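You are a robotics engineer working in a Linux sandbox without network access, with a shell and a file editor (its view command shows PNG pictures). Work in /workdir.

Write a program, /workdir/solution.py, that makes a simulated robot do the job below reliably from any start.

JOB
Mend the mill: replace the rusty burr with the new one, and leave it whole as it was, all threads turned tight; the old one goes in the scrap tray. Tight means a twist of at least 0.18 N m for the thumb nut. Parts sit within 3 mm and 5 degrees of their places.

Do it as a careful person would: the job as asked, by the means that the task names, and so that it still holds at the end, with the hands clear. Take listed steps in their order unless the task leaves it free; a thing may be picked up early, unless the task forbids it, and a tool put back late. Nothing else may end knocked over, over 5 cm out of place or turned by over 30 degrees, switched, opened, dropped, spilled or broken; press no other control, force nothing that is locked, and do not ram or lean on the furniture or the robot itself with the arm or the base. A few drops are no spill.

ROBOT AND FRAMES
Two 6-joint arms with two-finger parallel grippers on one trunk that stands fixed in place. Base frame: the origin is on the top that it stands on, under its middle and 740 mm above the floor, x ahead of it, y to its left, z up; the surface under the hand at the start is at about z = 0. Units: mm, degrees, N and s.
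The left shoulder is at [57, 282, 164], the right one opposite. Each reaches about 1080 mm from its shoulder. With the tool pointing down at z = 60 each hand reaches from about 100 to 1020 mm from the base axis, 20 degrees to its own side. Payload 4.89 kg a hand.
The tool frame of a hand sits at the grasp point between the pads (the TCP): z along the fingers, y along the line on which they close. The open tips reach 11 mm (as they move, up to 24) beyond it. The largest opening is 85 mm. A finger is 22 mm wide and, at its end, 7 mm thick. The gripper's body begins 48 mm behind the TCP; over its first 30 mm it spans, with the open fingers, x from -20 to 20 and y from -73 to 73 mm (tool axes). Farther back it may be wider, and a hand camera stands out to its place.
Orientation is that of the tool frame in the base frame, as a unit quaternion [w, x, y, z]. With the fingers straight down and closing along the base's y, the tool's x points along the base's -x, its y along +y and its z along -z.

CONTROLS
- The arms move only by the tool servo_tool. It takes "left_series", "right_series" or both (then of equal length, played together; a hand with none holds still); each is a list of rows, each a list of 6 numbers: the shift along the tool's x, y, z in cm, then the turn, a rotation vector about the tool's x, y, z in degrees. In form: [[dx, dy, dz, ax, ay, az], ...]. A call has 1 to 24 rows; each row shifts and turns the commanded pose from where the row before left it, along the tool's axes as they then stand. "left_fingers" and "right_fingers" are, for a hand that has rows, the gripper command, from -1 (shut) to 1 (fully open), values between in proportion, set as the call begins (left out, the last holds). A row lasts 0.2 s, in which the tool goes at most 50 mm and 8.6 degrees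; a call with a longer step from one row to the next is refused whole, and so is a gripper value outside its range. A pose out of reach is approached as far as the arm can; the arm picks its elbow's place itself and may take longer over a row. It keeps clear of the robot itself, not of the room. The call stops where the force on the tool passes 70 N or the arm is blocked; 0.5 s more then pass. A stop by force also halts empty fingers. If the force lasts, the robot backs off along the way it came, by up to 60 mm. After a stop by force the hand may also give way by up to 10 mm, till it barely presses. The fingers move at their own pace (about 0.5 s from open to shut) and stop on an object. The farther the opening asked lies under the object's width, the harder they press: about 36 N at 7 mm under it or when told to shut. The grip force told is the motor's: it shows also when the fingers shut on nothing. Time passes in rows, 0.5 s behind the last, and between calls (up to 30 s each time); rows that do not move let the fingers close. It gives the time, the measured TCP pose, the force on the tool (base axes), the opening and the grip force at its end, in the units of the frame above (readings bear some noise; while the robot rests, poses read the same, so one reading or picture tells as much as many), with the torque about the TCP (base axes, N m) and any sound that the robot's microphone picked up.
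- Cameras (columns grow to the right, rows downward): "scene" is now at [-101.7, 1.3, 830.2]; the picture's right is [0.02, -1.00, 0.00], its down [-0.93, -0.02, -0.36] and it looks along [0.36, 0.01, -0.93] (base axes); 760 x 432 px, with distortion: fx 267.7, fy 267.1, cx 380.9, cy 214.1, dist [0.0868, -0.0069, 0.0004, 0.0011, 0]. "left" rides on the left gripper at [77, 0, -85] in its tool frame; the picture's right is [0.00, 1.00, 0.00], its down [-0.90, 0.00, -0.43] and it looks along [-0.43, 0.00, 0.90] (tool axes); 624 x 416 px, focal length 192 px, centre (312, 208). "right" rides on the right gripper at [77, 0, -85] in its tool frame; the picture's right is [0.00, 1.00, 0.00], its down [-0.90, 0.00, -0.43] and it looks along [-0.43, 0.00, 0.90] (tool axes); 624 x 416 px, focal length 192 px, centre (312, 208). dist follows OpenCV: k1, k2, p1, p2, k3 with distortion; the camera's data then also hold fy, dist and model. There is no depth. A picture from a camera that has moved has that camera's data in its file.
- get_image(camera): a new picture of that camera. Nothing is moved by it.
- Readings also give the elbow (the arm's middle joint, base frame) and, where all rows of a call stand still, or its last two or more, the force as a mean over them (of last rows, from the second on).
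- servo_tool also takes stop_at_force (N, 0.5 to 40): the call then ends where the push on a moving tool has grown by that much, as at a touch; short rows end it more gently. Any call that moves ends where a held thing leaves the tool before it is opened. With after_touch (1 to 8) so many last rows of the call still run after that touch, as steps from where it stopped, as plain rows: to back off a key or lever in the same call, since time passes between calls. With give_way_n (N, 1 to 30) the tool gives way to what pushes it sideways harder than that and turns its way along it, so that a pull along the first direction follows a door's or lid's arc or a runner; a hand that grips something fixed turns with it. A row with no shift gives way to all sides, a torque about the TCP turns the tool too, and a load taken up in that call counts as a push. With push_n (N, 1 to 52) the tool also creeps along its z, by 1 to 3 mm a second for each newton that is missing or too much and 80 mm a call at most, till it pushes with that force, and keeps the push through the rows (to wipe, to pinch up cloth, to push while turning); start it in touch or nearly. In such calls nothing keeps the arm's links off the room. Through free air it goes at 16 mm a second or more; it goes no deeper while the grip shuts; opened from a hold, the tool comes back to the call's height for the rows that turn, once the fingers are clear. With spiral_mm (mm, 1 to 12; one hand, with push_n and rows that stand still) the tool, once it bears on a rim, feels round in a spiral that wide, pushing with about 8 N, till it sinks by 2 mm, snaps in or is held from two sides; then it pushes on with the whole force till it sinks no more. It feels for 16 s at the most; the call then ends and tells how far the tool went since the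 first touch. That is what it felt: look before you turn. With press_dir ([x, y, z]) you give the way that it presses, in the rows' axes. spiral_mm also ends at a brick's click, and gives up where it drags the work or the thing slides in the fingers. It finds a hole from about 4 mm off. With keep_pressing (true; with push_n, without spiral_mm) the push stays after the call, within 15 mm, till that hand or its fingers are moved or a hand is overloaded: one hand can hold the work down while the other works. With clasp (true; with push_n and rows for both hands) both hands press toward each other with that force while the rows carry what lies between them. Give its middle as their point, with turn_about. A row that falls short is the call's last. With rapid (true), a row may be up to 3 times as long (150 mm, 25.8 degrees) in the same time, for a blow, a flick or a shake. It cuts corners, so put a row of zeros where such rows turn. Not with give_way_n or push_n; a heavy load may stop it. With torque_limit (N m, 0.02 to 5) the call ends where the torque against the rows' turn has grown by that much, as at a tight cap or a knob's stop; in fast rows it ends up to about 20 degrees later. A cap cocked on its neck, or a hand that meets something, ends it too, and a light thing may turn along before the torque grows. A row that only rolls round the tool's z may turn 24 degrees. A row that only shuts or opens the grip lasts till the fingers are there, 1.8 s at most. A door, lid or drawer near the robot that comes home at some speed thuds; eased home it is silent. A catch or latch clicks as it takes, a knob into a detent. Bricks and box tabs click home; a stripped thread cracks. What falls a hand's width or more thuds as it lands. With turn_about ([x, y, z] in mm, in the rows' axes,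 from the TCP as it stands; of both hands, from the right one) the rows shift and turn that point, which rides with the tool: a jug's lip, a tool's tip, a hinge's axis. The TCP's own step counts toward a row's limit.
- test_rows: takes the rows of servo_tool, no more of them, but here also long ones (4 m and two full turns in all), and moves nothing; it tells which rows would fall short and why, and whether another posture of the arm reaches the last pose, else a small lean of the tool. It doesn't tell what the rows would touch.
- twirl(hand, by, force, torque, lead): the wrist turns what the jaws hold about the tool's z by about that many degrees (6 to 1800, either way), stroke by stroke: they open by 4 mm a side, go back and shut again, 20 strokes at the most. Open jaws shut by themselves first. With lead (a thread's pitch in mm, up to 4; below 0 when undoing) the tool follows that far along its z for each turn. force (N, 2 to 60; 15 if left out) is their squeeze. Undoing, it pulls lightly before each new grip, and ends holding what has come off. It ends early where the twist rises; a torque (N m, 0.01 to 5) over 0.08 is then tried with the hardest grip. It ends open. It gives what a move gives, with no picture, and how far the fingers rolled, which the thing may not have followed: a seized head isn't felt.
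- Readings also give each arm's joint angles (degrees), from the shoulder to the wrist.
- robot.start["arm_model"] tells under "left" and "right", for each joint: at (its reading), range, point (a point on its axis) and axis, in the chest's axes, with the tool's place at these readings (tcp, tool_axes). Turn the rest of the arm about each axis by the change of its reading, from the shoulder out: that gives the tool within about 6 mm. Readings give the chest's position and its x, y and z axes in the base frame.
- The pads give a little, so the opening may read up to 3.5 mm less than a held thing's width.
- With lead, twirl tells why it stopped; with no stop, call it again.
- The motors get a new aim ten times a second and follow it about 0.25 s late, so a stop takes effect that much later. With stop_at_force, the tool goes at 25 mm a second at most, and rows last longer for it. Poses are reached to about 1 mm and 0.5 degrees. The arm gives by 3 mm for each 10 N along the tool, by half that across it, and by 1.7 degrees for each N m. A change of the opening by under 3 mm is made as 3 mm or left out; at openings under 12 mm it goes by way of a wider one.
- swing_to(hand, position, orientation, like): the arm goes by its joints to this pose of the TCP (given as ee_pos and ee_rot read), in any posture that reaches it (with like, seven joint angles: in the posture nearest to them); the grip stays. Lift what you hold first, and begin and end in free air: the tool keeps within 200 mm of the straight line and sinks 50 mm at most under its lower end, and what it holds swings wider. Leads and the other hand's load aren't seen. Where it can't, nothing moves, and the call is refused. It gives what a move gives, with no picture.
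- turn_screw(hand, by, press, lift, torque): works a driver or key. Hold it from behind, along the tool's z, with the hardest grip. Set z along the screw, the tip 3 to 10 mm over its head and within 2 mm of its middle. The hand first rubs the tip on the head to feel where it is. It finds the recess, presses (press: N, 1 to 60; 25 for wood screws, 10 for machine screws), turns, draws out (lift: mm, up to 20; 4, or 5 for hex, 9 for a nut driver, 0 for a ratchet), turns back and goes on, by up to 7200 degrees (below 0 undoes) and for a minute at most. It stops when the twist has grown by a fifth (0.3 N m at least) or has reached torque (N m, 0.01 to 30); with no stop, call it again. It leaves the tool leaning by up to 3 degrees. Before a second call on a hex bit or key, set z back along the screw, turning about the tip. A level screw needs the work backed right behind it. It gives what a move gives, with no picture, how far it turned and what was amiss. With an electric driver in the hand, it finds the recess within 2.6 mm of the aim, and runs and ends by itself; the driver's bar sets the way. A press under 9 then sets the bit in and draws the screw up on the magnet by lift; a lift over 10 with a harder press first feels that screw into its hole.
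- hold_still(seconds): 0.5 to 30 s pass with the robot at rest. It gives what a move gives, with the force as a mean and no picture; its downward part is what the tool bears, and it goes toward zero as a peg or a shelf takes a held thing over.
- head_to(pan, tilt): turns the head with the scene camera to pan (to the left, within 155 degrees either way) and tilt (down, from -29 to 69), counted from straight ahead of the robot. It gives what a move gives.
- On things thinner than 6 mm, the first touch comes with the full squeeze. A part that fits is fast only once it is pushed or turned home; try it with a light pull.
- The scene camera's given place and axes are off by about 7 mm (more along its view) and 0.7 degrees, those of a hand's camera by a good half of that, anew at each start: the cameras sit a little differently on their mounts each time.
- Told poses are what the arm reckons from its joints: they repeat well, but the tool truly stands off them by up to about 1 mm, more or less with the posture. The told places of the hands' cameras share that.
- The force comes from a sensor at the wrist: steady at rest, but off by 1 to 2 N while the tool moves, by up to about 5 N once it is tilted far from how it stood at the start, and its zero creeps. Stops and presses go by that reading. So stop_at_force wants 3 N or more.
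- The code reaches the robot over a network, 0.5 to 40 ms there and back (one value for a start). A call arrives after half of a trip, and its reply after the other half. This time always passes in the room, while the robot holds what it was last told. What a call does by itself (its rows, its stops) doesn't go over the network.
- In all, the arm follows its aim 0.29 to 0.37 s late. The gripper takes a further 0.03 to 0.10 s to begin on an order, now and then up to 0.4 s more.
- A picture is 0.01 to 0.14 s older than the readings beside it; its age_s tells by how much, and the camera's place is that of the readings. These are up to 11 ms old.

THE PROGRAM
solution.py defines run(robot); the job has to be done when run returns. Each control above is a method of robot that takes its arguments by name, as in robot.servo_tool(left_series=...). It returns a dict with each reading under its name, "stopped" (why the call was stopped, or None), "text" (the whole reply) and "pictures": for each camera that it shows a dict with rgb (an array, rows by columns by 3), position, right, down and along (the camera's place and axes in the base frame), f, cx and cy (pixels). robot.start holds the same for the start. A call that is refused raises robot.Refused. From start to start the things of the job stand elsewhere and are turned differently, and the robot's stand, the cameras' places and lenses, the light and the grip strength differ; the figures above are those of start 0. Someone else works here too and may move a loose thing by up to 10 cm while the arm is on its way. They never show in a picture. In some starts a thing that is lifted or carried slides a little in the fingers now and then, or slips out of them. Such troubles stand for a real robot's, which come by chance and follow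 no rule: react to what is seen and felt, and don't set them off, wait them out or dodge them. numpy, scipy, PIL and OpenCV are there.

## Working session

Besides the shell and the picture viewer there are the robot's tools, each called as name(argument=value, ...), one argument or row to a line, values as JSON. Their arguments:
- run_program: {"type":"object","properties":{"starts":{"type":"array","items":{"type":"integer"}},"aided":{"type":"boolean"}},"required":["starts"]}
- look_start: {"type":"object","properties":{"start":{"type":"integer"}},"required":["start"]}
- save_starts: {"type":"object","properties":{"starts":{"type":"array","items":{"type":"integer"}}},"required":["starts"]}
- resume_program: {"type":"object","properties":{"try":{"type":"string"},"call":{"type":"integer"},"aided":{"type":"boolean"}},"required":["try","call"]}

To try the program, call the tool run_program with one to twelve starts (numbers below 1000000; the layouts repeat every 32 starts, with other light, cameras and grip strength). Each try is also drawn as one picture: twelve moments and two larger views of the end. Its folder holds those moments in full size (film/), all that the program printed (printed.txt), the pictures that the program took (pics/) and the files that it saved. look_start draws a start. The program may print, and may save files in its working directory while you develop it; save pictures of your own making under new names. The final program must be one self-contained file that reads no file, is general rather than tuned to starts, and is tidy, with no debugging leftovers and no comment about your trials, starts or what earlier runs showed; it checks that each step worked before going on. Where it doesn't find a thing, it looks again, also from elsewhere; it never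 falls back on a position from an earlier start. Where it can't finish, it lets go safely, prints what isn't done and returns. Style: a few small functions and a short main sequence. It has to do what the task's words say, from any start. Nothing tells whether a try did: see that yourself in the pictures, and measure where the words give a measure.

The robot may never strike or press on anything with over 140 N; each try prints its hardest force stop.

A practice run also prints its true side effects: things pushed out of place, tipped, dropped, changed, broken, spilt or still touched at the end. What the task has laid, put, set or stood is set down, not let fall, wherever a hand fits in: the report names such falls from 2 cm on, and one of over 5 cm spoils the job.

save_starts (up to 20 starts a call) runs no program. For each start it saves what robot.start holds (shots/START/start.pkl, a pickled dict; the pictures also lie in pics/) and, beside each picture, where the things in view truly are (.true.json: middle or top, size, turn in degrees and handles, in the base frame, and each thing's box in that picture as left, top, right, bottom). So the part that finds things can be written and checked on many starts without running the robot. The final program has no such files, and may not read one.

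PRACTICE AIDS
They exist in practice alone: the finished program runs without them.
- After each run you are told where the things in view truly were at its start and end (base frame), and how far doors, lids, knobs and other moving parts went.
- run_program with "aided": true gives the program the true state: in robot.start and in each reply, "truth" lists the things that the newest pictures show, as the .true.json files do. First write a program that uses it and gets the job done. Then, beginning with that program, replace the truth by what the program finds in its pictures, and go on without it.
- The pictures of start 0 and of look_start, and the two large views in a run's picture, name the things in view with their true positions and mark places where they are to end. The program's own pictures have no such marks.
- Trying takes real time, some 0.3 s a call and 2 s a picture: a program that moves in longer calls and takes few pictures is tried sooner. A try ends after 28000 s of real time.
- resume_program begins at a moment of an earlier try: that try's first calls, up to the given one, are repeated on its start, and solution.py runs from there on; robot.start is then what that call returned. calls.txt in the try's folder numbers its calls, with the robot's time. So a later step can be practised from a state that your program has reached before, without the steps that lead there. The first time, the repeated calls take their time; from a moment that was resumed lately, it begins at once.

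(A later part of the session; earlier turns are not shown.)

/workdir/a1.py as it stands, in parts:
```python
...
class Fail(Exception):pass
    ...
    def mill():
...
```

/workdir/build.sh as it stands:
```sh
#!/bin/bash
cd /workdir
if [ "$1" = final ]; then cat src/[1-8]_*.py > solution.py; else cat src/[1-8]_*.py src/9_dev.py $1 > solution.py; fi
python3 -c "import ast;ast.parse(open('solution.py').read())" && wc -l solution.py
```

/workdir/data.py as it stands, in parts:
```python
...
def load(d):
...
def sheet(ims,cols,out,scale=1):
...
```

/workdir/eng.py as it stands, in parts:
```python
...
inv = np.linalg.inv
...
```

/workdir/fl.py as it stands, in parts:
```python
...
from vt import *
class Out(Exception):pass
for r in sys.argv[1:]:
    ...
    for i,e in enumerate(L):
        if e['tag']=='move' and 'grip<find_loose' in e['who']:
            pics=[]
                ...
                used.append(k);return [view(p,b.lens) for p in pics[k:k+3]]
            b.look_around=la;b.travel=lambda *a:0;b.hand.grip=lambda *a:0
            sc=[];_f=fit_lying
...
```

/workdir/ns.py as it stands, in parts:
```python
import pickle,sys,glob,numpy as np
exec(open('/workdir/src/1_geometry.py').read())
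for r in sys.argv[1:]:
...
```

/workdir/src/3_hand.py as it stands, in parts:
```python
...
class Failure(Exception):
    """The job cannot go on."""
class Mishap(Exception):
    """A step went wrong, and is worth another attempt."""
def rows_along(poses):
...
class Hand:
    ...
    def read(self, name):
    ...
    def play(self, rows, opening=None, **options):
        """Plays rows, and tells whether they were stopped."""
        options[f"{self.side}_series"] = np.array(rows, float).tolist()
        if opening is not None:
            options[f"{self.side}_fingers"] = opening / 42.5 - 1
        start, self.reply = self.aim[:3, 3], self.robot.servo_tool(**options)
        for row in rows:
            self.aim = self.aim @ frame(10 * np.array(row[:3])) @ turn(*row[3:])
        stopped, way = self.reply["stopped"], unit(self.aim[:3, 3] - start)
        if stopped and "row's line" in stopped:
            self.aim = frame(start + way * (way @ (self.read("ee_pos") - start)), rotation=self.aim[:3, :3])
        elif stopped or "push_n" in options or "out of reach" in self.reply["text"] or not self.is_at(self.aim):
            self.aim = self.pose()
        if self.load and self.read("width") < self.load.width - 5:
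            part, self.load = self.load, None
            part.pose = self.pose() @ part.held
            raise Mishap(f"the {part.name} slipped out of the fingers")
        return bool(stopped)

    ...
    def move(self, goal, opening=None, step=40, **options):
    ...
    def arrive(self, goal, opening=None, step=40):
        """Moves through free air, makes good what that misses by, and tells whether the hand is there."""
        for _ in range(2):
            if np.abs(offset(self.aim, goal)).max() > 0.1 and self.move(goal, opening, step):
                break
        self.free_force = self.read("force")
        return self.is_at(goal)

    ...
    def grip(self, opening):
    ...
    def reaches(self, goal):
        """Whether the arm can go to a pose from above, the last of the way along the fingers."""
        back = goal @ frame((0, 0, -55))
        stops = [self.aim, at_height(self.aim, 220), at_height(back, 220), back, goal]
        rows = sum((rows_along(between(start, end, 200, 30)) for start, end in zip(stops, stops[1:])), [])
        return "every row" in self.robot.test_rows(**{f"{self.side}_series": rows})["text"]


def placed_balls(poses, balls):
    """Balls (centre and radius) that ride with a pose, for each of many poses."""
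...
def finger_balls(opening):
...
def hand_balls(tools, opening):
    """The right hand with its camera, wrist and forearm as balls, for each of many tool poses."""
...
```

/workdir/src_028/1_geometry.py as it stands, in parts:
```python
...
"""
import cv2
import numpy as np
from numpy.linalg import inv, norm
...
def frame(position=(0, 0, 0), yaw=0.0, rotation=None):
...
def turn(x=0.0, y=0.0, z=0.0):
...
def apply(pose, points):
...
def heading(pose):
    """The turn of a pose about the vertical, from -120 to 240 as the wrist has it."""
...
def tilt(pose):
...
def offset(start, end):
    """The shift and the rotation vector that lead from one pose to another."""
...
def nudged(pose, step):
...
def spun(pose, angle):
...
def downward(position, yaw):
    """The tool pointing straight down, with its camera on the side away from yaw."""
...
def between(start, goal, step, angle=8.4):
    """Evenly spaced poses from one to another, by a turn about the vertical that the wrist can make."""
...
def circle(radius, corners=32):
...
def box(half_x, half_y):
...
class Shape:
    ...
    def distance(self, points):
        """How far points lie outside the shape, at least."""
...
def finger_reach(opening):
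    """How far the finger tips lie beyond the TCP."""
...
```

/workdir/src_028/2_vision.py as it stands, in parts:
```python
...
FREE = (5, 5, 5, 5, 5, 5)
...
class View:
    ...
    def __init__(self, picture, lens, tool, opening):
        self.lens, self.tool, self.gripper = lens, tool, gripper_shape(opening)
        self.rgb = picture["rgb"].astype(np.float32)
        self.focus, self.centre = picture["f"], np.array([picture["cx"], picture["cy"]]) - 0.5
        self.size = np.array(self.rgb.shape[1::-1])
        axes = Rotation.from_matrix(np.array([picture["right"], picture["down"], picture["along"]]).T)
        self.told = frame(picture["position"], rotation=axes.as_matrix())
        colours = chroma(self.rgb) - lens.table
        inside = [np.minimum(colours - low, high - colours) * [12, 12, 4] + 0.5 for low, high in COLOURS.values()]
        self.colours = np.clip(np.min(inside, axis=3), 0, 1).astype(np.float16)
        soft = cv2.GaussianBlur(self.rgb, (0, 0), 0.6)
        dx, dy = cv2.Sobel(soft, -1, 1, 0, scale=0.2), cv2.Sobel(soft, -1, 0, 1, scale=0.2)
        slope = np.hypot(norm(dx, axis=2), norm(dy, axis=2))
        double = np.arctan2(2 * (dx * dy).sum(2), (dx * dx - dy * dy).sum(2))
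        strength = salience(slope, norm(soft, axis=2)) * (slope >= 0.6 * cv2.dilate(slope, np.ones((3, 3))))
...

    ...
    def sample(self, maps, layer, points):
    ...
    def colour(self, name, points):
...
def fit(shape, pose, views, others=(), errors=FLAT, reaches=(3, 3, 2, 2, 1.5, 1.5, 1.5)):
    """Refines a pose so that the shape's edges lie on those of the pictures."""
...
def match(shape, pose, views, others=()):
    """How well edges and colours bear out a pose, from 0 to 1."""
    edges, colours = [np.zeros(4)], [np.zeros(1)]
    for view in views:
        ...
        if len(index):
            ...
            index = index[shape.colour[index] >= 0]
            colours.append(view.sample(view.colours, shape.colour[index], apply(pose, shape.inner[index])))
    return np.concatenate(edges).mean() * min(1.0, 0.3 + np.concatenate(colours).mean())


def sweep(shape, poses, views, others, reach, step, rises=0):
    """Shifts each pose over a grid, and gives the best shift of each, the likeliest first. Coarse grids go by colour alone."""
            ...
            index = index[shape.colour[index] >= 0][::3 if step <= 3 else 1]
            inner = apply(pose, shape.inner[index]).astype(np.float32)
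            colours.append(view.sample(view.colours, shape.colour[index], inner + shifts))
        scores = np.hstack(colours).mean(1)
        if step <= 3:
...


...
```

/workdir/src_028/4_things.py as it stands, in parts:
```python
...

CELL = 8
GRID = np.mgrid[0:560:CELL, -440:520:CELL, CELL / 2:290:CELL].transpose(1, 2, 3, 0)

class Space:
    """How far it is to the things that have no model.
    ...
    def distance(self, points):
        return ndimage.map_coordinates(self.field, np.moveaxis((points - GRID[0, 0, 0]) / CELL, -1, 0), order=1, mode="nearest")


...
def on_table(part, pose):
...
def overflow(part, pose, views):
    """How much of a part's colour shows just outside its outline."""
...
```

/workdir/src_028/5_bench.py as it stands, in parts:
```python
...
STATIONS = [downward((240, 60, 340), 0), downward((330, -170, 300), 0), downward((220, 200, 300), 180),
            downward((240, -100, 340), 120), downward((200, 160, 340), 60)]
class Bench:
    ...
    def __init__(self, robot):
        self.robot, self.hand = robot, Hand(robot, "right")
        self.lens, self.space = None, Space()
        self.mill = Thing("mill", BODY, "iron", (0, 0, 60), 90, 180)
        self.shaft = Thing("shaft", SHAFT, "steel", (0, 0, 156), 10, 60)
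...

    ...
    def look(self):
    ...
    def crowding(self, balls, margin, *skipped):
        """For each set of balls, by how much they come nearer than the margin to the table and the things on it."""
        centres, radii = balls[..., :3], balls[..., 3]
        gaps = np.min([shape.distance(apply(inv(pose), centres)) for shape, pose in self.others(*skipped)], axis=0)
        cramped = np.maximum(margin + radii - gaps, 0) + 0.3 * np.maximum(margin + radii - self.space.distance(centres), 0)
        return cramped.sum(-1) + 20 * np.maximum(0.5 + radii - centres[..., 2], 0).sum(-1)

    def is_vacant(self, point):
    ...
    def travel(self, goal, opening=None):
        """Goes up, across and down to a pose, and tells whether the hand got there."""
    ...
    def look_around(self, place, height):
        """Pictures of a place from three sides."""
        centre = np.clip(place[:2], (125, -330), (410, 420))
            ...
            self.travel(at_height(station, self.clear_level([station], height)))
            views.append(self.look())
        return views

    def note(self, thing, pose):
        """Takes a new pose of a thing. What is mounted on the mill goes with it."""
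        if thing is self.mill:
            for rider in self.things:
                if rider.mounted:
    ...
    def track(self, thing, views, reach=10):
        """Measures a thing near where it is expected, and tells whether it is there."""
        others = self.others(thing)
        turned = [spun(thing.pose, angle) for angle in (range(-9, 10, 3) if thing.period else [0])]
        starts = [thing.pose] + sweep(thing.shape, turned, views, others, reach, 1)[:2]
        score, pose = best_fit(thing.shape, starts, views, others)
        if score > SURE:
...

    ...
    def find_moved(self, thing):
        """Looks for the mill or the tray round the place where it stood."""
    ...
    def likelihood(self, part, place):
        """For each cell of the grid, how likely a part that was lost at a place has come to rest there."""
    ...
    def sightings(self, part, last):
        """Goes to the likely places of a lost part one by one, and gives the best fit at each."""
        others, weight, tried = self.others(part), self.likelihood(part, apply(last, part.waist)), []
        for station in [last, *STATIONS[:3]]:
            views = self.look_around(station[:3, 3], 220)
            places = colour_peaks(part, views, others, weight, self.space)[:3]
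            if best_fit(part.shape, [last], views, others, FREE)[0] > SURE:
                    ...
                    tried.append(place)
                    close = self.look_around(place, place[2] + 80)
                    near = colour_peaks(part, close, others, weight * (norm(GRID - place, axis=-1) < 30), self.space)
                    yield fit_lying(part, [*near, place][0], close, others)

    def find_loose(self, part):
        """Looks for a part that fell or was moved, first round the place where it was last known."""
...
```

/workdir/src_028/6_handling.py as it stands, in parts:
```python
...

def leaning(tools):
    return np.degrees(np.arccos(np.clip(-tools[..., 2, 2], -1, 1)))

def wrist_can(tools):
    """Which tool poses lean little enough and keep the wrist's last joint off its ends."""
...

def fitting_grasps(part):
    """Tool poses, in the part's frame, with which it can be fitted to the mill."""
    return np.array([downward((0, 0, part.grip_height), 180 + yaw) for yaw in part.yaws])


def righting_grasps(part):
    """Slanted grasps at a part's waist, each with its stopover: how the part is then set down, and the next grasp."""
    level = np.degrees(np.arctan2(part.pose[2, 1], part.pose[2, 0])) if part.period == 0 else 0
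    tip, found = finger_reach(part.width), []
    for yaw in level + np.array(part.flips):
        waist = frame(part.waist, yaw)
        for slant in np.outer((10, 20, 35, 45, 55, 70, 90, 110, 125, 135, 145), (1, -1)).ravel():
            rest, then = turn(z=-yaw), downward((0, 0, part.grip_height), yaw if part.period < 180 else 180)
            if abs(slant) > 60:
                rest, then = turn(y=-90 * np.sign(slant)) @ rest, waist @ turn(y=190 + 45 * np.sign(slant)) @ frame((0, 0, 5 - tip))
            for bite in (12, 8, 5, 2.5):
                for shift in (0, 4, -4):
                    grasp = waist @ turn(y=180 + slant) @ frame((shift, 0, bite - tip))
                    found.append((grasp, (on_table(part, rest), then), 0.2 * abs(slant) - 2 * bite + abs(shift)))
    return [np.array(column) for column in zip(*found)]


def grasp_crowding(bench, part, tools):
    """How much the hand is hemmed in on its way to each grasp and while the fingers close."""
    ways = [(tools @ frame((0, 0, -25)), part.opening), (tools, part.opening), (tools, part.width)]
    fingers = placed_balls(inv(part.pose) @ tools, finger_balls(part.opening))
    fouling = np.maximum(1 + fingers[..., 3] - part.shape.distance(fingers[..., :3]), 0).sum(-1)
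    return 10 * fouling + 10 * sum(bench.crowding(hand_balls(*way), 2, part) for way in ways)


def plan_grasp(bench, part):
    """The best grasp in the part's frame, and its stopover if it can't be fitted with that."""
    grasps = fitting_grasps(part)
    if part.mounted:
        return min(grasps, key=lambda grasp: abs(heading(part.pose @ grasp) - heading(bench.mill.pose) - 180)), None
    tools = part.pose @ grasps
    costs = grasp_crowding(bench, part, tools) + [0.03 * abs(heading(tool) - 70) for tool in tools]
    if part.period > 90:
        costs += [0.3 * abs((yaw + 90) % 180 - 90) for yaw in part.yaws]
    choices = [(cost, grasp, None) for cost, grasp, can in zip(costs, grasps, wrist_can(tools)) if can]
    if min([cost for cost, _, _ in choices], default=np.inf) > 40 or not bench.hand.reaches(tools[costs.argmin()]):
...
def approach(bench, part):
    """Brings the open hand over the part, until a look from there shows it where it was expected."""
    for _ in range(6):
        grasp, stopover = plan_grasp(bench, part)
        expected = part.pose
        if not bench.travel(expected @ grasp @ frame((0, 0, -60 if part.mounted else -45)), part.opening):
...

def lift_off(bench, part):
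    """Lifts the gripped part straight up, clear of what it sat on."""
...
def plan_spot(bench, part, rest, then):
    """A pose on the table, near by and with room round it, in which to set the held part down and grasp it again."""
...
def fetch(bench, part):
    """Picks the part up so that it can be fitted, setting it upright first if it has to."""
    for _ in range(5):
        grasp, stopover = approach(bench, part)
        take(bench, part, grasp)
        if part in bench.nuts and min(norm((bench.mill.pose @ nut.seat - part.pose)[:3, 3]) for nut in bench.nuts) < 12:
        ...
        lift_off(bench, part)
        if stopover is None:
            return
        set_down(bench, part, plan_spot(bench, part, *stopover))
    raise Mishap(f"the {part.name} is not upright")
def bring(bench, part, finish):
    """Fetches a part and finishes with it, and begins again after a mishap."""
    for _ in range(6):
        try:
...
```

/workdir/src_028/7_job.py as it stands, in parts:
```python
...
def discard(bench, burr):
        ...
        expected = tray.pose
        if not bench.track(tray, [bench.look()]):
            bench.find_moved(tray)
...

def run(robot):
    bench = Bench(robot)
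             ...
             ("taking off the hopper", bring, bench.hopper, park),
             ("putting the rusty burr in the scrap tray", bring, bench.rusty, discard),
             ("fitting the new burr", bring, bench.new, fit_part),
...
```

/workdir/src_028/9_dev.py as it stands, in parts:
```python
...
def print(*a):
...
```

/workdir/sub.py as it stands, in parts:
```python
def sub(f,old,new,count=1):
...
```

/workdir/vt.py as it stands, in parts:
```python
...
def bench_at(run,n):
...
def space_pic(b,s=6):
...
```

View /workdir/pics/n1.png

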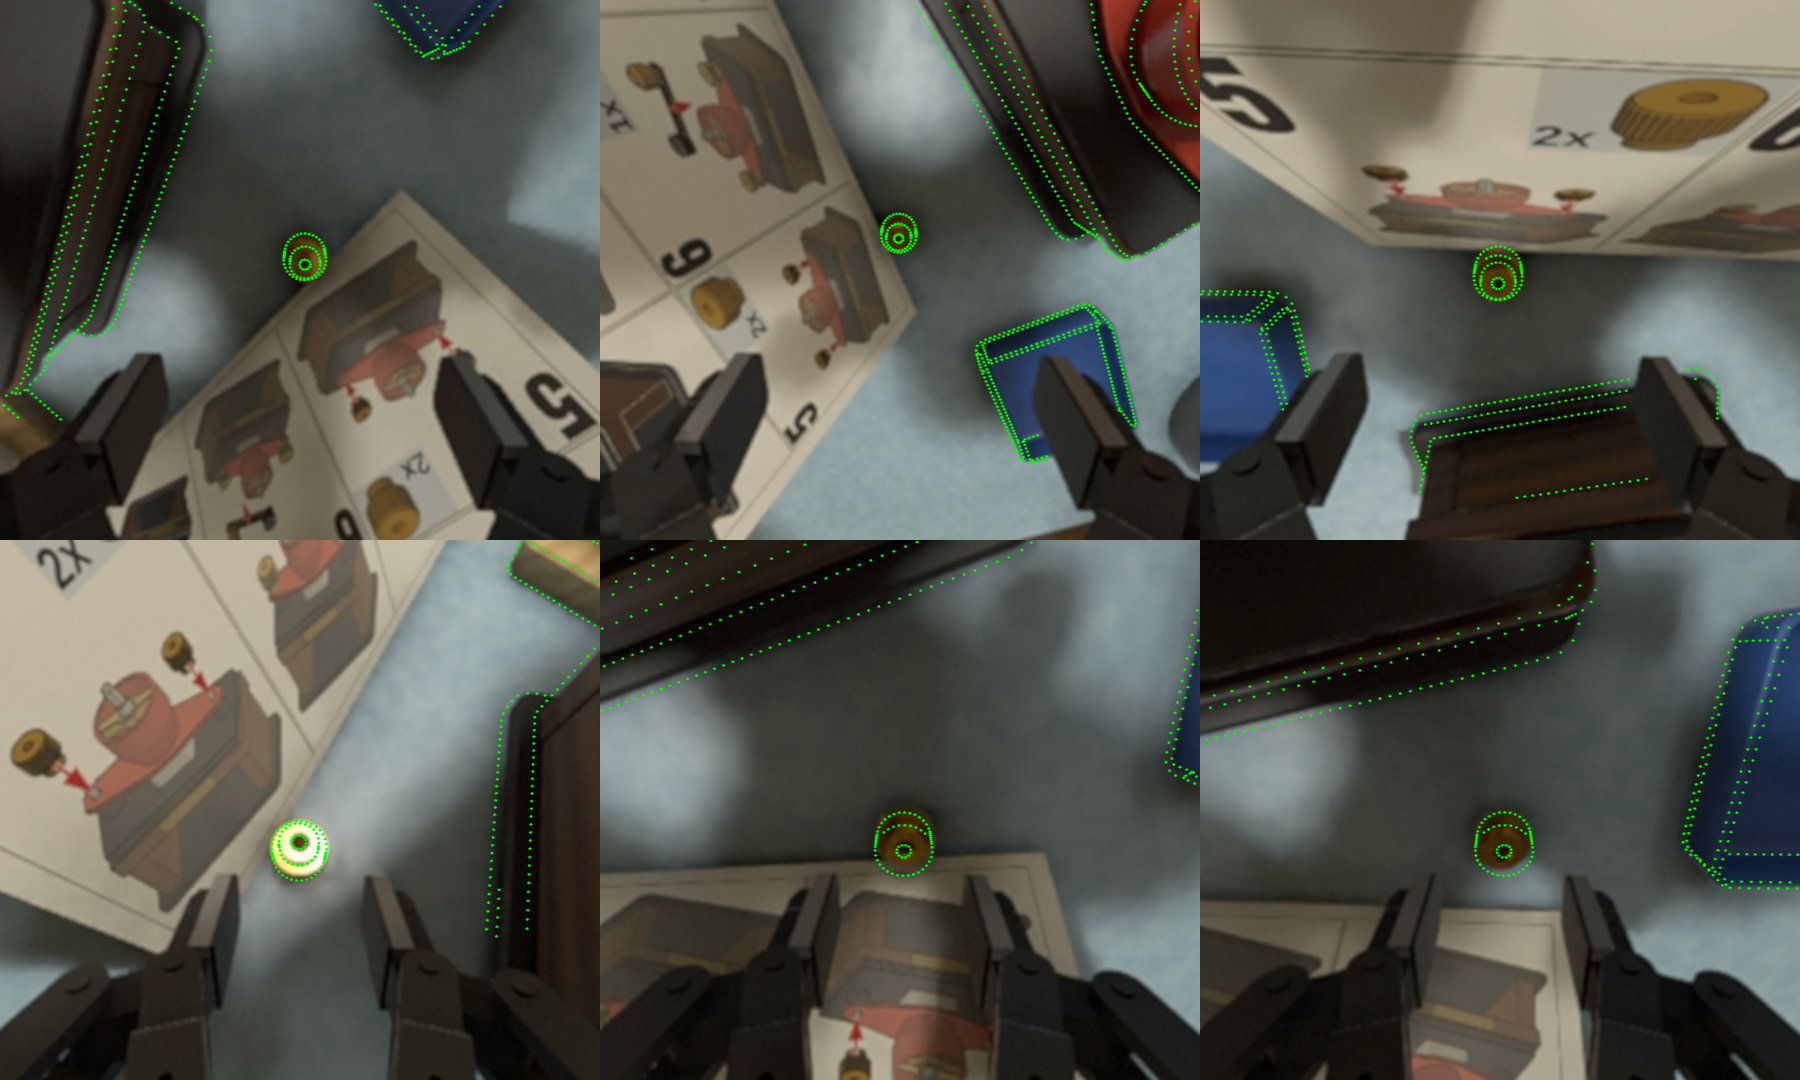

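```bash
cd /workdir && cat > u2.py <<'E'
from vt import *
ims=[]
for r,n,op in (('runs/028_start19',342,85),('runs/028_start10',392,59)):
    b,L,P=bench_at(r,n);m=[x for x in L if x['tag']=='move' and x['n']==n][0]
    e=[p for p in P if p['n']>=n][0]
    T=frame(m['p'],rotation=e['R']);B=hand_balls(T[None],op)[0]
    g=b.space.distance(B[:,:3])-B[:,3]
    print(r,T[:3,3],T[:3,2].round(2),[(B[i].round().tolist(),round(g[i])) for i in g.argsort()[:4]])
    print('  arm',B[-7:].round().tolist())
    lf=[t for p in P[:6] for t in p['truth'] if 'leaflet' in t['name'] and 'centre' in t][0];print(lf['centre'],lf['yaw'],lf.get('size'))
    im=space_pic(b)
    for x,y,z,rad in B:cv2.circle(im,(int((516-y)/CELL*6),int((556-x)/CELL*6)),int(rad/CELL*6),(255,0,255),1)
    c=apply(frame(lf['centre'],lf['yaw']),np.c_[box(210,96.5),np.zeros(4)])
    cv2.polylines(im,[np.int32(np.c_[516-c[:,1],556-c[:,0]]/CELL*6)],True,(0,255,0),1)
    ims.append(im)
sheet(ims,2,'pics/n1.png')
E
python3 u2.py
```

```text
runs/028_start19 [398.9 -24.6 159.7] [ 0.  0. -1.] [([399.0, -25.0, 402.0, 52.0], -37), ([399.0, -25.0, 360.0, 48.0], -33), ([399.0, -25.0, 272.0, 42.0], -32), ([399.0, -25.0, 325.0, 46.0], -31)]
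  arm [[399.0, -25.0, 402.0, 52.0], [316.0, -82.0, 402.0, 52.0], [352.0, -134.0, 402.0, 52.0], [388.0, -186.0, 402.0, 52.0], [330.0, -227.0, 439.0, 44.0], [272.0, -267.0, 476.0, 44.0], [214.0, -308.0, 513.0, 44.0]]
[424.0, 177.0, 133.0] -93.0 [420.0, 193.0, 265.0]
runs/028_start10 [227.6 399.4  55.7] [-0.41  0.71 -0.57] [([386.0, 87.0, 140.0, 52.0], -50), ([357.0, 41.0, 198.0, 44.0], -5), ([334.0, 122.0, 140.0, 52.0], -2), ([327.0, -5.0, 257.0, 44.0], 34)]
  arm [[326.0, 227.0, 194.0, 52.0], [280.0, 157.0, 140.0, 52.0], [334.0, 122.0, 140.0, 52.0], [386.0, 87.0, 140.0, 52.0], [357.0, 41.0, 198.0, 44.0], [327.0, -5.0, 257.0, 44.0], [297.0, -51.0, 315.0, 44.0]]
[435.0, -21.0, 133.0] -98.0 [420.0, 193.0, 265.0]
```

View /workdir/pics/n1.png

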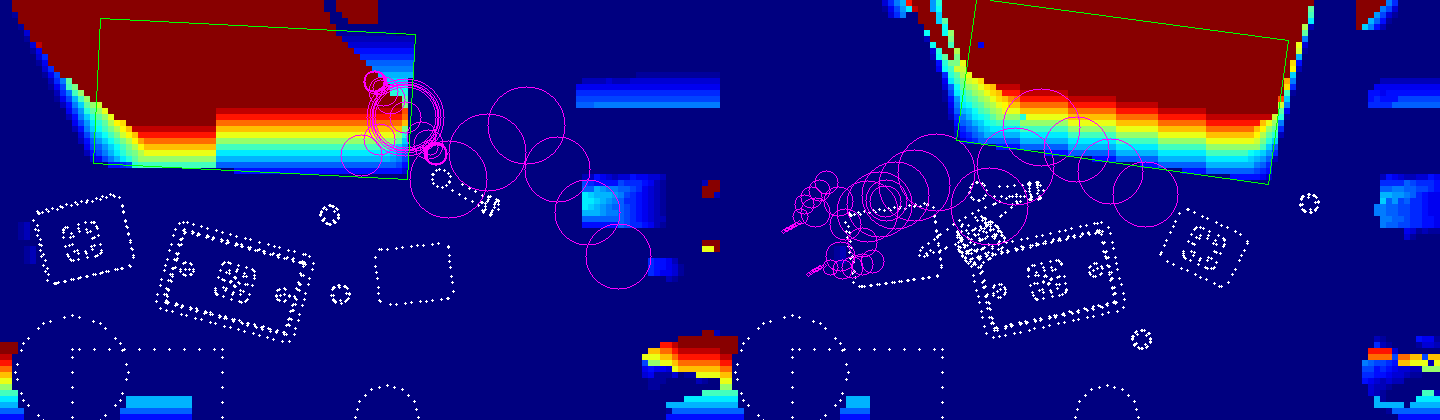

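```bash
cd /workdir && python3 - <<'E'
from sub import sub
# glare
sub('2_vision.py','''            colours.append(view.sample(view.colours, shape.colour[index], apply(pose, shape.inner[index])))
    return''','''            inner = apply(pose, shape.inner[index])
            colours.append(np.maximum(view.sample(view.colours, shape.colour[index], inner), view.sample(view.glare, 0, inner)))
    return''')
sub('2_vision.py','''        soft = cv2.GaussianBlur(self.rgb, (0, 0), 0.6)
''','''        self.glare = 0.7 * (self.rgb[..., :2].min(2) > 240).astype(np.float16)
        soft = cv2.GaussianBlur(self.rgb, (0, 0), 0.6)
''')
# hand
sub('3_hand.py','''self.read("width") < self.load.width - 5:''','''self.read("width") < 8:''')
sub('3_hand.py','''        rows = sum((rows_along(between(start, end, 200, 30)) for start, end in zip(stops, stops[1:])), [])
''','''        rows = sum((rows_along(between(*leg, 30)) for leg in zip(stops, stops[1:], (200, 200, 40, 30))), [])
''')
# space
sub('4_things.py','''CELL = 8
''','''CELL, TALLEST = 8, 275
''')
sub('4_things.py','''        return ndimage.map_coordinates(self.field, np.moveaxis((points - GRID[0, 0, 0]) / CELL, -1, 0), order=1, mode="nearest")
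''','''        cells = np.moveaxis((points - GRID[0, 0, 0]) / CELL, -1, 0)
        return np.maximum(ndimage.map_coordinates(self.field, cells, order=1, mode="nearest"), points[..., 2] - TALLEST)
''')
sub('4_things.py','''    for _ in range(2):
        fitted = [fit(shape, start, views, others, FREE) for start in starts]
        pose = max(fitted, key=lambda pose: match(shape, pose, views, others) * (1 - overflow(part, pose, views)))
        starts = [pose] + [nudged(pose, step) for step in np.vstack([np.eye(6), -np.eye(6)]) * [2, 2, 3, 6, 6, 4]]
''','''    steps = np.vstack([np.zeros(6), np.eye(6), -np.eye(6)]) * [2, 2, 3, 6, 6, 4]
    for scale in (2, 1, 1, 0):
        fitted = [fit(shape, start, views, others, FREE) for start in starts]
        pose = max(fitted, key=lambda pose: match(shape, pose, views, others) * (1 - overflow(part, pose, views)))
        starts = [nudged(pose @ frame(part.waist), scale * step) @ frame(-part.waist) for step in steps]
''')
sub('5_bench.py','''        cramped = np.maximum(margin + radii - gaps, 0) + 0.3 * np.maximum(margin + radii - self.space.distance(centres), 0)
        return cramped.sum(-1) + 20 * np.maximum(0.5 + radii - centres[..., 2], 0).sum(-1)
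''','''        sure, unsure = radii - gaps, radii - self.space.distance(centres)
        terms = (1, sure + margin), (10, sure - 0.5), (0.3, unsure + margin), (radii / 20, unsure - 6), (20, radii - centres[..., 2])
        return sum(weight * np.maximum(depth, 0) for weight, depth in terms).sum(-1)
''')
sub('5_bench.py','''        """For each set of balls, by how much they come nearer than the margin to the table and the things on it."""''',
'''        """For each set of balls, a cost for coming nearer than the margin to things, and a steeper one for meeting them."""''')
sub('5_bench.py','''        self.lens, self.space = None, Space()
''','''        self.lens, self.space, self.missed = None, Space(), []
''')
sub('5_bench.py','''        """Pictures of a place from three sides."""''','''        """Takes pictures of a place from three sides, and follows the things near it that were pushed aside."""''')
sub('5_bench.py','''            views.append(self.look())
        return views
''','''            views.append(self.look())
        for thing in self.things:
            standing = thing.pose is not None and not thing.mounted and thing is not self.hand.load
            if standing and norm(thing.pose[:2, 3] - centre) < 100 + thing.shape.radius:
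                self.track(thing, views, 36)
        return views
''')
sub('5_bench.py','''        others = self.others(thing)
        turned = [spun(thing.pose, angle) for angle in (range(-9, 10, 3) if thing.period else [0])]
        starts = [thing.pose] + sweep(thing.shape, turned, views, others, reach, 1)[:2]
''','''        others, step = self.others(thing), 1 + reach // 16
        turned = [spun(thing.pose, angle) for angle in (range(-9 * step, 10 * step, 3) if thing.period else [0])]
        starts = [thing.pose] + sweep(thing.shape, turned, views, others, reach, step)[:2]
''')
sub('5_bench.py','''        others, weight, tried = self.others(part), self.likelihood(part, apply(last, part.waist)), []
        for station in [last, *STATIONS[:3]]:
            views = self.look_around(station[:3, 3], 220)
''','''        tried = []
        for station in [last, *STATIONS[:3]]:
            views = self.look_around(station[:3, 3], 220)
            others, weight = self.others(), self.likelihood(part, apply(last, part.waist))
''')
sub('5_bench.py','''                    close = self.look_around(place, place[2] + 80)
''','''                    close, others = self.look_around(place, place[2] + 80), self.others()
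''')
sub('7_job.py','''bench.track(tray, [bench.look()]):''','''bench.track(tray, [bench.look()], 36):''')
E
python3 - <<'E'
import re
p='/workdir/src/6_handling.py';s=open(p).read()
a=s.index('def fitting_grasps');b=s.index('def lift_off')
s=s[:a]+'''def fitting_grasps(part):
    """Grasps with which a part can be fitted to the mill."""
    for yaw in part.yaws:
        pose = downward((0, 0, part.grip_height), 180 + yaw)
        yield Grasp(pose, 0.03 * abs(heading(part.pose @ pose) - 70) + 0.3 * (part.period > 90) * abs((yaw + 90) % 180 - 90))


def righting_grasps(part):
    """Slanted grasps at a part's waist, to set it down upright or, failing that, on its side."""
    level = np.degrees(np.arctan2(part.pose[2, 1], part.pose[2, 0])) if part.period == 0 else 0
    tip = finger_reach(part.width)
    for yaw, slant in product(level + np.array(part.flips), np.outer((10, 20, 35, 45, 55, 70, 90, 110, 125, 135, 145), (1, -1)).flat):
        waist, rest = frame(part.waist, yaw), turn(z=-yaw)
        then = downward((0, 0, part.grip_height), yaw if part.period < 180 else 180)
        if abs(slant) > 60:
            rest, then = turn(y=-90 * np.sign(slant)) @ rest, waist @ turn(y=190 + 45 * np.sign(slant)) @ frame((0, 0, 5 - tip))
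        rest, slanted = on_table(part, rest), waist @ turn(y=180 + slant)
        for bite, shift in product((12, 8, 5, 2.5), (0, 4, -4)):
            yield Grasp(slanted @ frame((shift, 0, bite - tip)), 0.2 * abs(slant) - 2 * bite + abs(shift), rest, then)


def rough_grasps(part):
    """Grasps at any turn, good enough to carry a part that is hemmed in to an open place as it lies."""
    tip, rest = finger_reach(part.width), on_table(part, part.pose)
    for yaw, lean in product(range(-75, 196, 15), (0, 20, -20, 35, -35, 50, -50)):
        above = inv(part.pose) @ downward(apply(part.pose, part.waist), yaw)
        slanted, then = above @ turn(y=lean), above @ turn(z=90) @ frame((0, 0, 2 - tip))
        for bite, shift in product((8, 4), (0, 5, -5)):
            cost = 50 + 0.3 * abs(lean) - 2 * bite + 2 * abs(shift)
            yield Grasp(slanted @ frame((shift, 0, bite - tip)), cost, rest, then, 0.6 * part.width)


def rated(bench, part, grasps):
    """The grasps that the wrist can make, with costs for how much the hand is hemmed in and for earlier misses."""
    grasps = list(grasps)
    grasps = list(compress(grasps, wrist_can(part.pose @ [grasp.pose for grasp in grasps])))
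    if not grasps:
        return []
    tools = part.pose @ [grasp.pose for grasp in grasps]
    ways = (tools @ frame((0, 0, -25)), part.opening), (tools, part.opening), (tools, part.width)
    fingers = placed_balls(inv(part.pose) @ tools, finger_balls(part.opening))
    down = hand_balls(np.array([(part.pose if grasp.rest is None else grasp.rest) @ grasp.pose for grasp in grasps]), part.width)
    costs = 10 * sum(bench.crowding(hand_balls(*way), 2, part) for way in ways) + 0.3 * np.maximum(leaning(tools) - 45, 0)
    costs += 10 * np.maximum(1 + fingers[..., 3] - part.shape.distance(fingers[..., :3]), 0).sum(-1)
    costs += 200 * np.maximum(down[..., 3] - down[..., 2], 0).sum(-1)
    for missed in bench.missed:
        costs += 300 * (norm((tools - missed)[:, :3] * [1, 1, 1, 0.02], axis=(1, 2)) < 0.6)
    return [grasp._replace(cost=grasp.cost + cost) for grasp, cost in zip(grasps, costs)]


def plan_grasp(bench, part):
    """The best grasp that the arm can reach."""
    if part.mounted:
        return min(fitting_grasps(part), key=lambda grasp: abs(heading(part.pose @ grasp.pose) - heading(bench.mill.pose) - 180))
    grasps, detour, refused = [], 600 if part.parked else 60, []
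    for kinds, limit in (((fitting_grasps,), 40), ((righting_grasps, rough_grasps), 800)):
        grasps += rated(bench, part, chain(*(kind(part) for kind in kinds)))
        grasps.sort(key=lambda grasp: grasp.cost + (0 if grasp.rest is None else detour * (1 + tilt(grasp.rest) / 90)))
        for grasp in grasps:
            if grasp.cost < limit and not any(np.allclose(grasp.pose[:3, :3], other) for other in refused):
                if bench.hand.reaches(part.pose @ grasp.pose):
                    return grasp
                refused.append(grasp.pose[:3, :3])
    raise Failure(f"the {part.name} lies where the hand cannot grip it")


def miss(bench, tool, reason):
    bench.missed.append(tool)
    raise Mishap(reason)


def approach(bench, part):
    """Brings the open hand over the part, until a look from there shows it where it was expected. Gives the grasp."""
    for _ in range(6):
        grasp, expected = plan_grasp(bench, part), part.pose
        if not bench.travel(expected @ grasp.pose @ frame((0, 0, -60 if part.mounted else -45)), part.opening):
            miss(bench, expected @ grasp.pose, f"the hand did not get to the {part.name}")
        if bench.hand.read("width") < part.opening - 3:
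            bench.hand.grip(part.opening)
        view = bench.look()
        if part.mounted and not bench.track(bench.mill, [view]):
            bench.find_moved(bench.mill)
        elif not bench.track(part, [view]):
            bench.missed.append(expected @ grasp.pose)
            bench.find_loose(part)
        elif np.abs(offset(expected, part.pose)).max() < 3:
            return grasp
    raise Mishap(f"the {part.name} did not stay in place")


def take(bench, part, grasp):
    hand, goal = bench.hand, part.pose @ grasp.pose
    hand.move(goal @ frame((0, 0, -38)))
    hand.move(goal, step=5, stop_at_force=8)
    if norm(offset(hand.pose(), goal)[:3]) > 4:
        miss(bench, goal, f"the fingers met something on their way to the {part.name}")
    if abs(hand.grip(0) - part.width) > grasp.slack:
        miss(bench, goal, f"the fingers missed the {part.name}")
    closing = hand.pose()[:3, 1]
    part.pose = frame(closing * (closing @ (hand.pose() - goal)[:3, 3])) @ part.pose
    if tilt(part.pose) < 5:
        bench.track(part, [bench.look()], 2)
    part.held, bench.missed = inv(hand.pose()) @ part.pose, []


'''+s[b:]
s=s.replace('''def leaning(tools):''','''# A tool pose in a part's frame. If the part can't be fitted with it, rest is how it is set down and then is the
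# grasp after that. slack is how far the width in the fingers may be off.
Grasp = namedtuple("Grasp", "pose cost rest then slack", defaults=(None, None, 3.5))


def leaning(tools):''')
s=s.replace('''    for _ in range(5):
        grasp, stopover = approach(bench, part)
''','''    for _ in range(6):
        grasp = approach(bench, part)
''').replace('if stopover is None:','if grasp.rest is None:').replace('*stopover))','grasp.rest, grasp.then))')
s=s.replace('''after a mishap."""
    for _ in range(6):''','''after a mishap."""
    for _ in range(9):''')
open(p,'w').write(s)
E
python3 - <<'E'
import os;os.chdir('/workdir')
from sub import sub
sub('1_geometry.py','''import cv2
''','''from collections import namedtuple
from itertools import chain, compress, product

import cv2
''')
sub('7_job.py','''def run(robot):''','''def scrap(bench):
    """Puts the rusty burr in the tray. Should it slip into a corner there, out of the fingers' reach, it may stay."""
    burr = bench.rusty
    try:
        bring(bench, burr, discard)
    except Failure:
        if burr.pose is None or (np.abs(apply(inv(bench.tray.pose) @ burr.pose, burr.waist)) > (48, 38, 30)).any():
            raise


def run(robot):''')
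sub('7_job.py','''bring, bench.rusty, discard),''','''scrap),''')
E
./build.sh; sed -i 's/b.look_around=la;/b.look_around=lambda *a:rv(b,la(*a),a[0]);/' fl.py; sed -i 's/^class Out(Exception):pass/class Out(Exception):pass\ndef rv(b,views,place):\n    for t in b.things:\n        if t.pose is not None and not t.mounted and norm(t.pose[:2,3]-place[:2])<100+t.shape.radius:\n            p=t.pose;b.track(t,views,36)\n            if abs(offset(p,t.pose)).max()>2.5:print("     moved",t.name,t.pose[:3,3].round(),offset(p,t.pose).round()[[0,1,5]])\n    return views/' fl.py; time python3 fl.py runs/028_start6 runs/028_start23
```

```text
1403 solution.py
real	0m0.556s
user	0m0.665s
sys	0m0.096s
```

```bash
cd /workdir && sed -i "s/'grip<find_loose' in e\['who'\]/'grip' in e['who'] and e['who'].endswith(('grip','find_loose')) and (i>1) and LOST(L,i)/" fl.py && sed -i "s/^def rv/def LOST(L,i):\n    p=[x for x in L[i:] if x['tag']=='pic'][:1];q=[x for x in L[:i] if x['tag']=='pic'][-1:];m=[x for x in L[i+1:] if x['tag']=='move' and p and x['n']<p[0]['n'] and 'grip' in x['who']]\n    return p and not m and 'look_around' in p[0]['who'] and any(a is None for _,a in p[0]['things'])\ndef rv/" fl.py && time python3 fl.py runs/028_start6 runs/028_start23
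```

```text
028_start6 34 crank 6 [] [238. -18.  14.] t75 true ([237.0, -18.0, 14.0], 75) 53s
     moved crank [303. -22.  -0.] [ 4.  5. -5.]
     moved new burr [194. -75.  20.] [-0.  0. -3.]
028_start6 133 thumb nut 6 [] [246. -83.  10.] t180 true ([245.0, -83.0, 10.0], 180) 22s
     moved shaft [204. 132.  -0.] [ 0.  0. -3.]
     moved crank [303. -23.  -0.] [ 5.  3. -4.]
028_start6 274 hopper 6 [] [312. 152.  21.] t0 true ([311.0, 151.0, 21.0], 0) 54s
     moved crank [303. -22.  -0.] [ 5.  4. -4.]
028_start6 369 new burr 6 [] [168. -67.  30.] t0 true ([167.0, -68.0, 31.0], 0) 36s
     moved crank [303. -22.   0.] [ 5.  5. -5.]
     moved new burr [204. 131.  78.] [-0. -0.  3.]
028_start6 440 hopper 30 [] [246.   9.  29.] t18 true ([245.0, 8.0, 29.0], 17) 55s
     moved scrap tray [191. 274.   0.] [-0. 21. 12.]
     moved thumb nut [307. 211.  -0.] [ 8. 15. -0.]
028_start23 149 hopper 6 [] [240. 169.  21.] t0 true ([241.0, 168.0, 21.0], 0) 51s
     moved scrap tray [185. 279.  -0.] [-6. 26. 11.]
028_start23 224 rusty burr 6 [] [148. 298.  29.] t91 true ([150.0, 297.0, 27.0], 90) 36s
     moved scrap tray [181. 270.  -0.] [-10.  17.   5.]
028_start23 264 rusty burr 6 [] [148. 298.  27.] t91 true ([150.0, 297.0, 27.0], 90) 33s
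028_start23 321 rusty burr 6 [] [ 270. -243.   27.] t90 true ([271.0, -244.0, 27.0], 90) 36s
028_start23 377 rusty burr 6 [] [ 288. -228.   27.] t90 true ([289.0, -229.0, 27.0], 90) 35s
028_start23 406 rusty burr 6 [] [ 297. -233.   27.] t89 true ([298.0, -234.0, 27.0], 90) 34s
     moved new burr [ 197. -198.   20.] [ 4. -1. -2.]
028_start23 434 rusty burr 6 [] [ 316. -242.   27.] t89 true ([316.0, -243.0, 27.0], 90) 35s
real	9m12.892s
user	10m0.722s
sys	0m9.270s
```

```bash
cd /workdir && cat pk.py | head -30; cat > u3.py <<'E'
from vt import *
for a in sys.argv[1:]:
    r,n=a.split(':');r='runs/'+r;n=int(n)
    b,L,P=bench_at(r,n);e=[p for p in P if p['n']<=n][-1]
    f=[x for x in L if x['tag']=='fit' and x['n']==e['n']][-1]
    part=min([t for t in b.things if t.name==f['name']],key=lambda t:norm(t.pose[:3,3]-f['pose'][:3,3]));part.pose=f['pose']
    t0=time.time()
    try:g=plan_grasp(b,part)
    except Failure as x:print(a,x);continue
    T=part.pose@g.pose
    print(a,part.name,'cost %.0f'%g.cost,'rough' if g.slack>4 else '','rest',g.rest is not None and round(tilt(g.rest)),T[:3,3].round(),'lean %.0f yaw %.0f'%(leaning(T),heading(T)),'%.1fs'%(time.time()-t0))
    if g.rest is not None:
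        part.held=inv(g.pose);b.hand.load=part;b.hand.aim=T
        part.pose=plan_spot(b,part,g.rest,g.then);b.hand.load=None;part.parked=True
        g=plan_grasp(b,part);T=part.pose@g.pose
        print('      next','cost %.0f'%g.cost,'rough' if g.slack>4 else '','rest',g.rest is not None and round(tilt(g.rest)),T[:3,3].round(),'lean %.0f yaw %.0f'%(leaning(T),heading(T)),'%.1fs'%(time.time()-t0))
E
python3 u3.py 028_start13:106 028_start21:518 028_start24:286 028_start28:482 028_start3:52 028_start10:452 028_start23:254 028_start21:284
```

```text
from vt import *
runs={}
for r in sorted(glob.glob('runs/02[357]_start*')):runs[int(r.split('start')[1])]=r
def gaps(b,part,tool):
    B=b.moving_balls(tool[None],part.opening)[0]
    k=np.min([sh.distance(apply(inv(p),B[:,:3])) for sh,p in b.others(part)],0)-B[:,3];s=b.space.distance(B[:,:3])-B[:,3]
    return '%d/%d(%d)'%(k.min(),s.min(),s.argmin())
for n in sorted(runs)[int(sys.argv[1])::2]:
    L,P=load2(runs[n]);S=[p for p in P if 'survey' in p['who']]
    b,_,_=bench_at(runs[n],P[len(S)]['n']);out=[]
    for part in (b.crank,*b.nuts,b.hopper):
        part.mounted=True;g,_=plan_grasp(b,part);part.mounted=False;part.held=inv(g);b.hand.load=part;b.hand.aim=lifted(part.pose@g,30)
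        sp=plan_spot(b,part,np.eye(4),g);out.append('%s (%d,%d) %s'%(part.name[-3:],*(sp@g)[:2,3],gaps(b,part,sp@g)));part.pose=sp;b.hand.load=None
    print(n,*out,flush=True)
028_start13:106 thumb nut cost -1  rest 0 [245. -84.  29.] lean 15 yaw -3 1.4s
      next cost 0  rest False [ 285. -105.   29.] lean 0 yaw 78 2.6s
028_start21:518 thumb nut cost 40 rough rest 64 [159. 244.  29.] lean 20 yaw 30 1.2s
      next cost 127  rest 0 [249. 400.  34.] lean 16 yaw -4 2.7s
028_start24:286 thumb nut cost 9  rest 0 [ 119. -126.   30.] lean 47 yaw -1 0.9s
      next cost 0  rest False [ 135. -150.   29.] lean 0 yaw 85 2.2s
028_start28:482 thumb nut cost 81 rough rest 91 [340.  19.  33.] lean 20 yaw 15 1.4s
      next cost -6  rest 90 [288. -61.  24.] lean 1 yaw -13 4.2s
028_start3:52 crank cost -6  rest 90 [255. -68.  26.] lean 2 yaw -23 0.4s
      next cost -3  rest 0 [264. -68.  27.] lean 45 yaw -60 2.7s
028_start10:452 rusty burr cost 1  rest False [226. 273.  37.] lean 0 yaw 94 0.0s
028_start23:254 rusty burr cost 2  rest 90 [157. 300.  36.] lean 19 yaw 193 0.4s
      next cost -3  rest 0 [  92. -120.   30.] lean 45 yaw 180 1.7s
028_start21:284 thumb nut cost 146 rough rest 180 [275. 140.  26.] lean 35 yaw 150 1.3s
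      next cost 35  rest 90 [238. 207.  25.] lean 45 yaw 99 3.3s
```

```bash
cd /workdir && ./build.sh x2.py
```

```text
1421 solution.py
```

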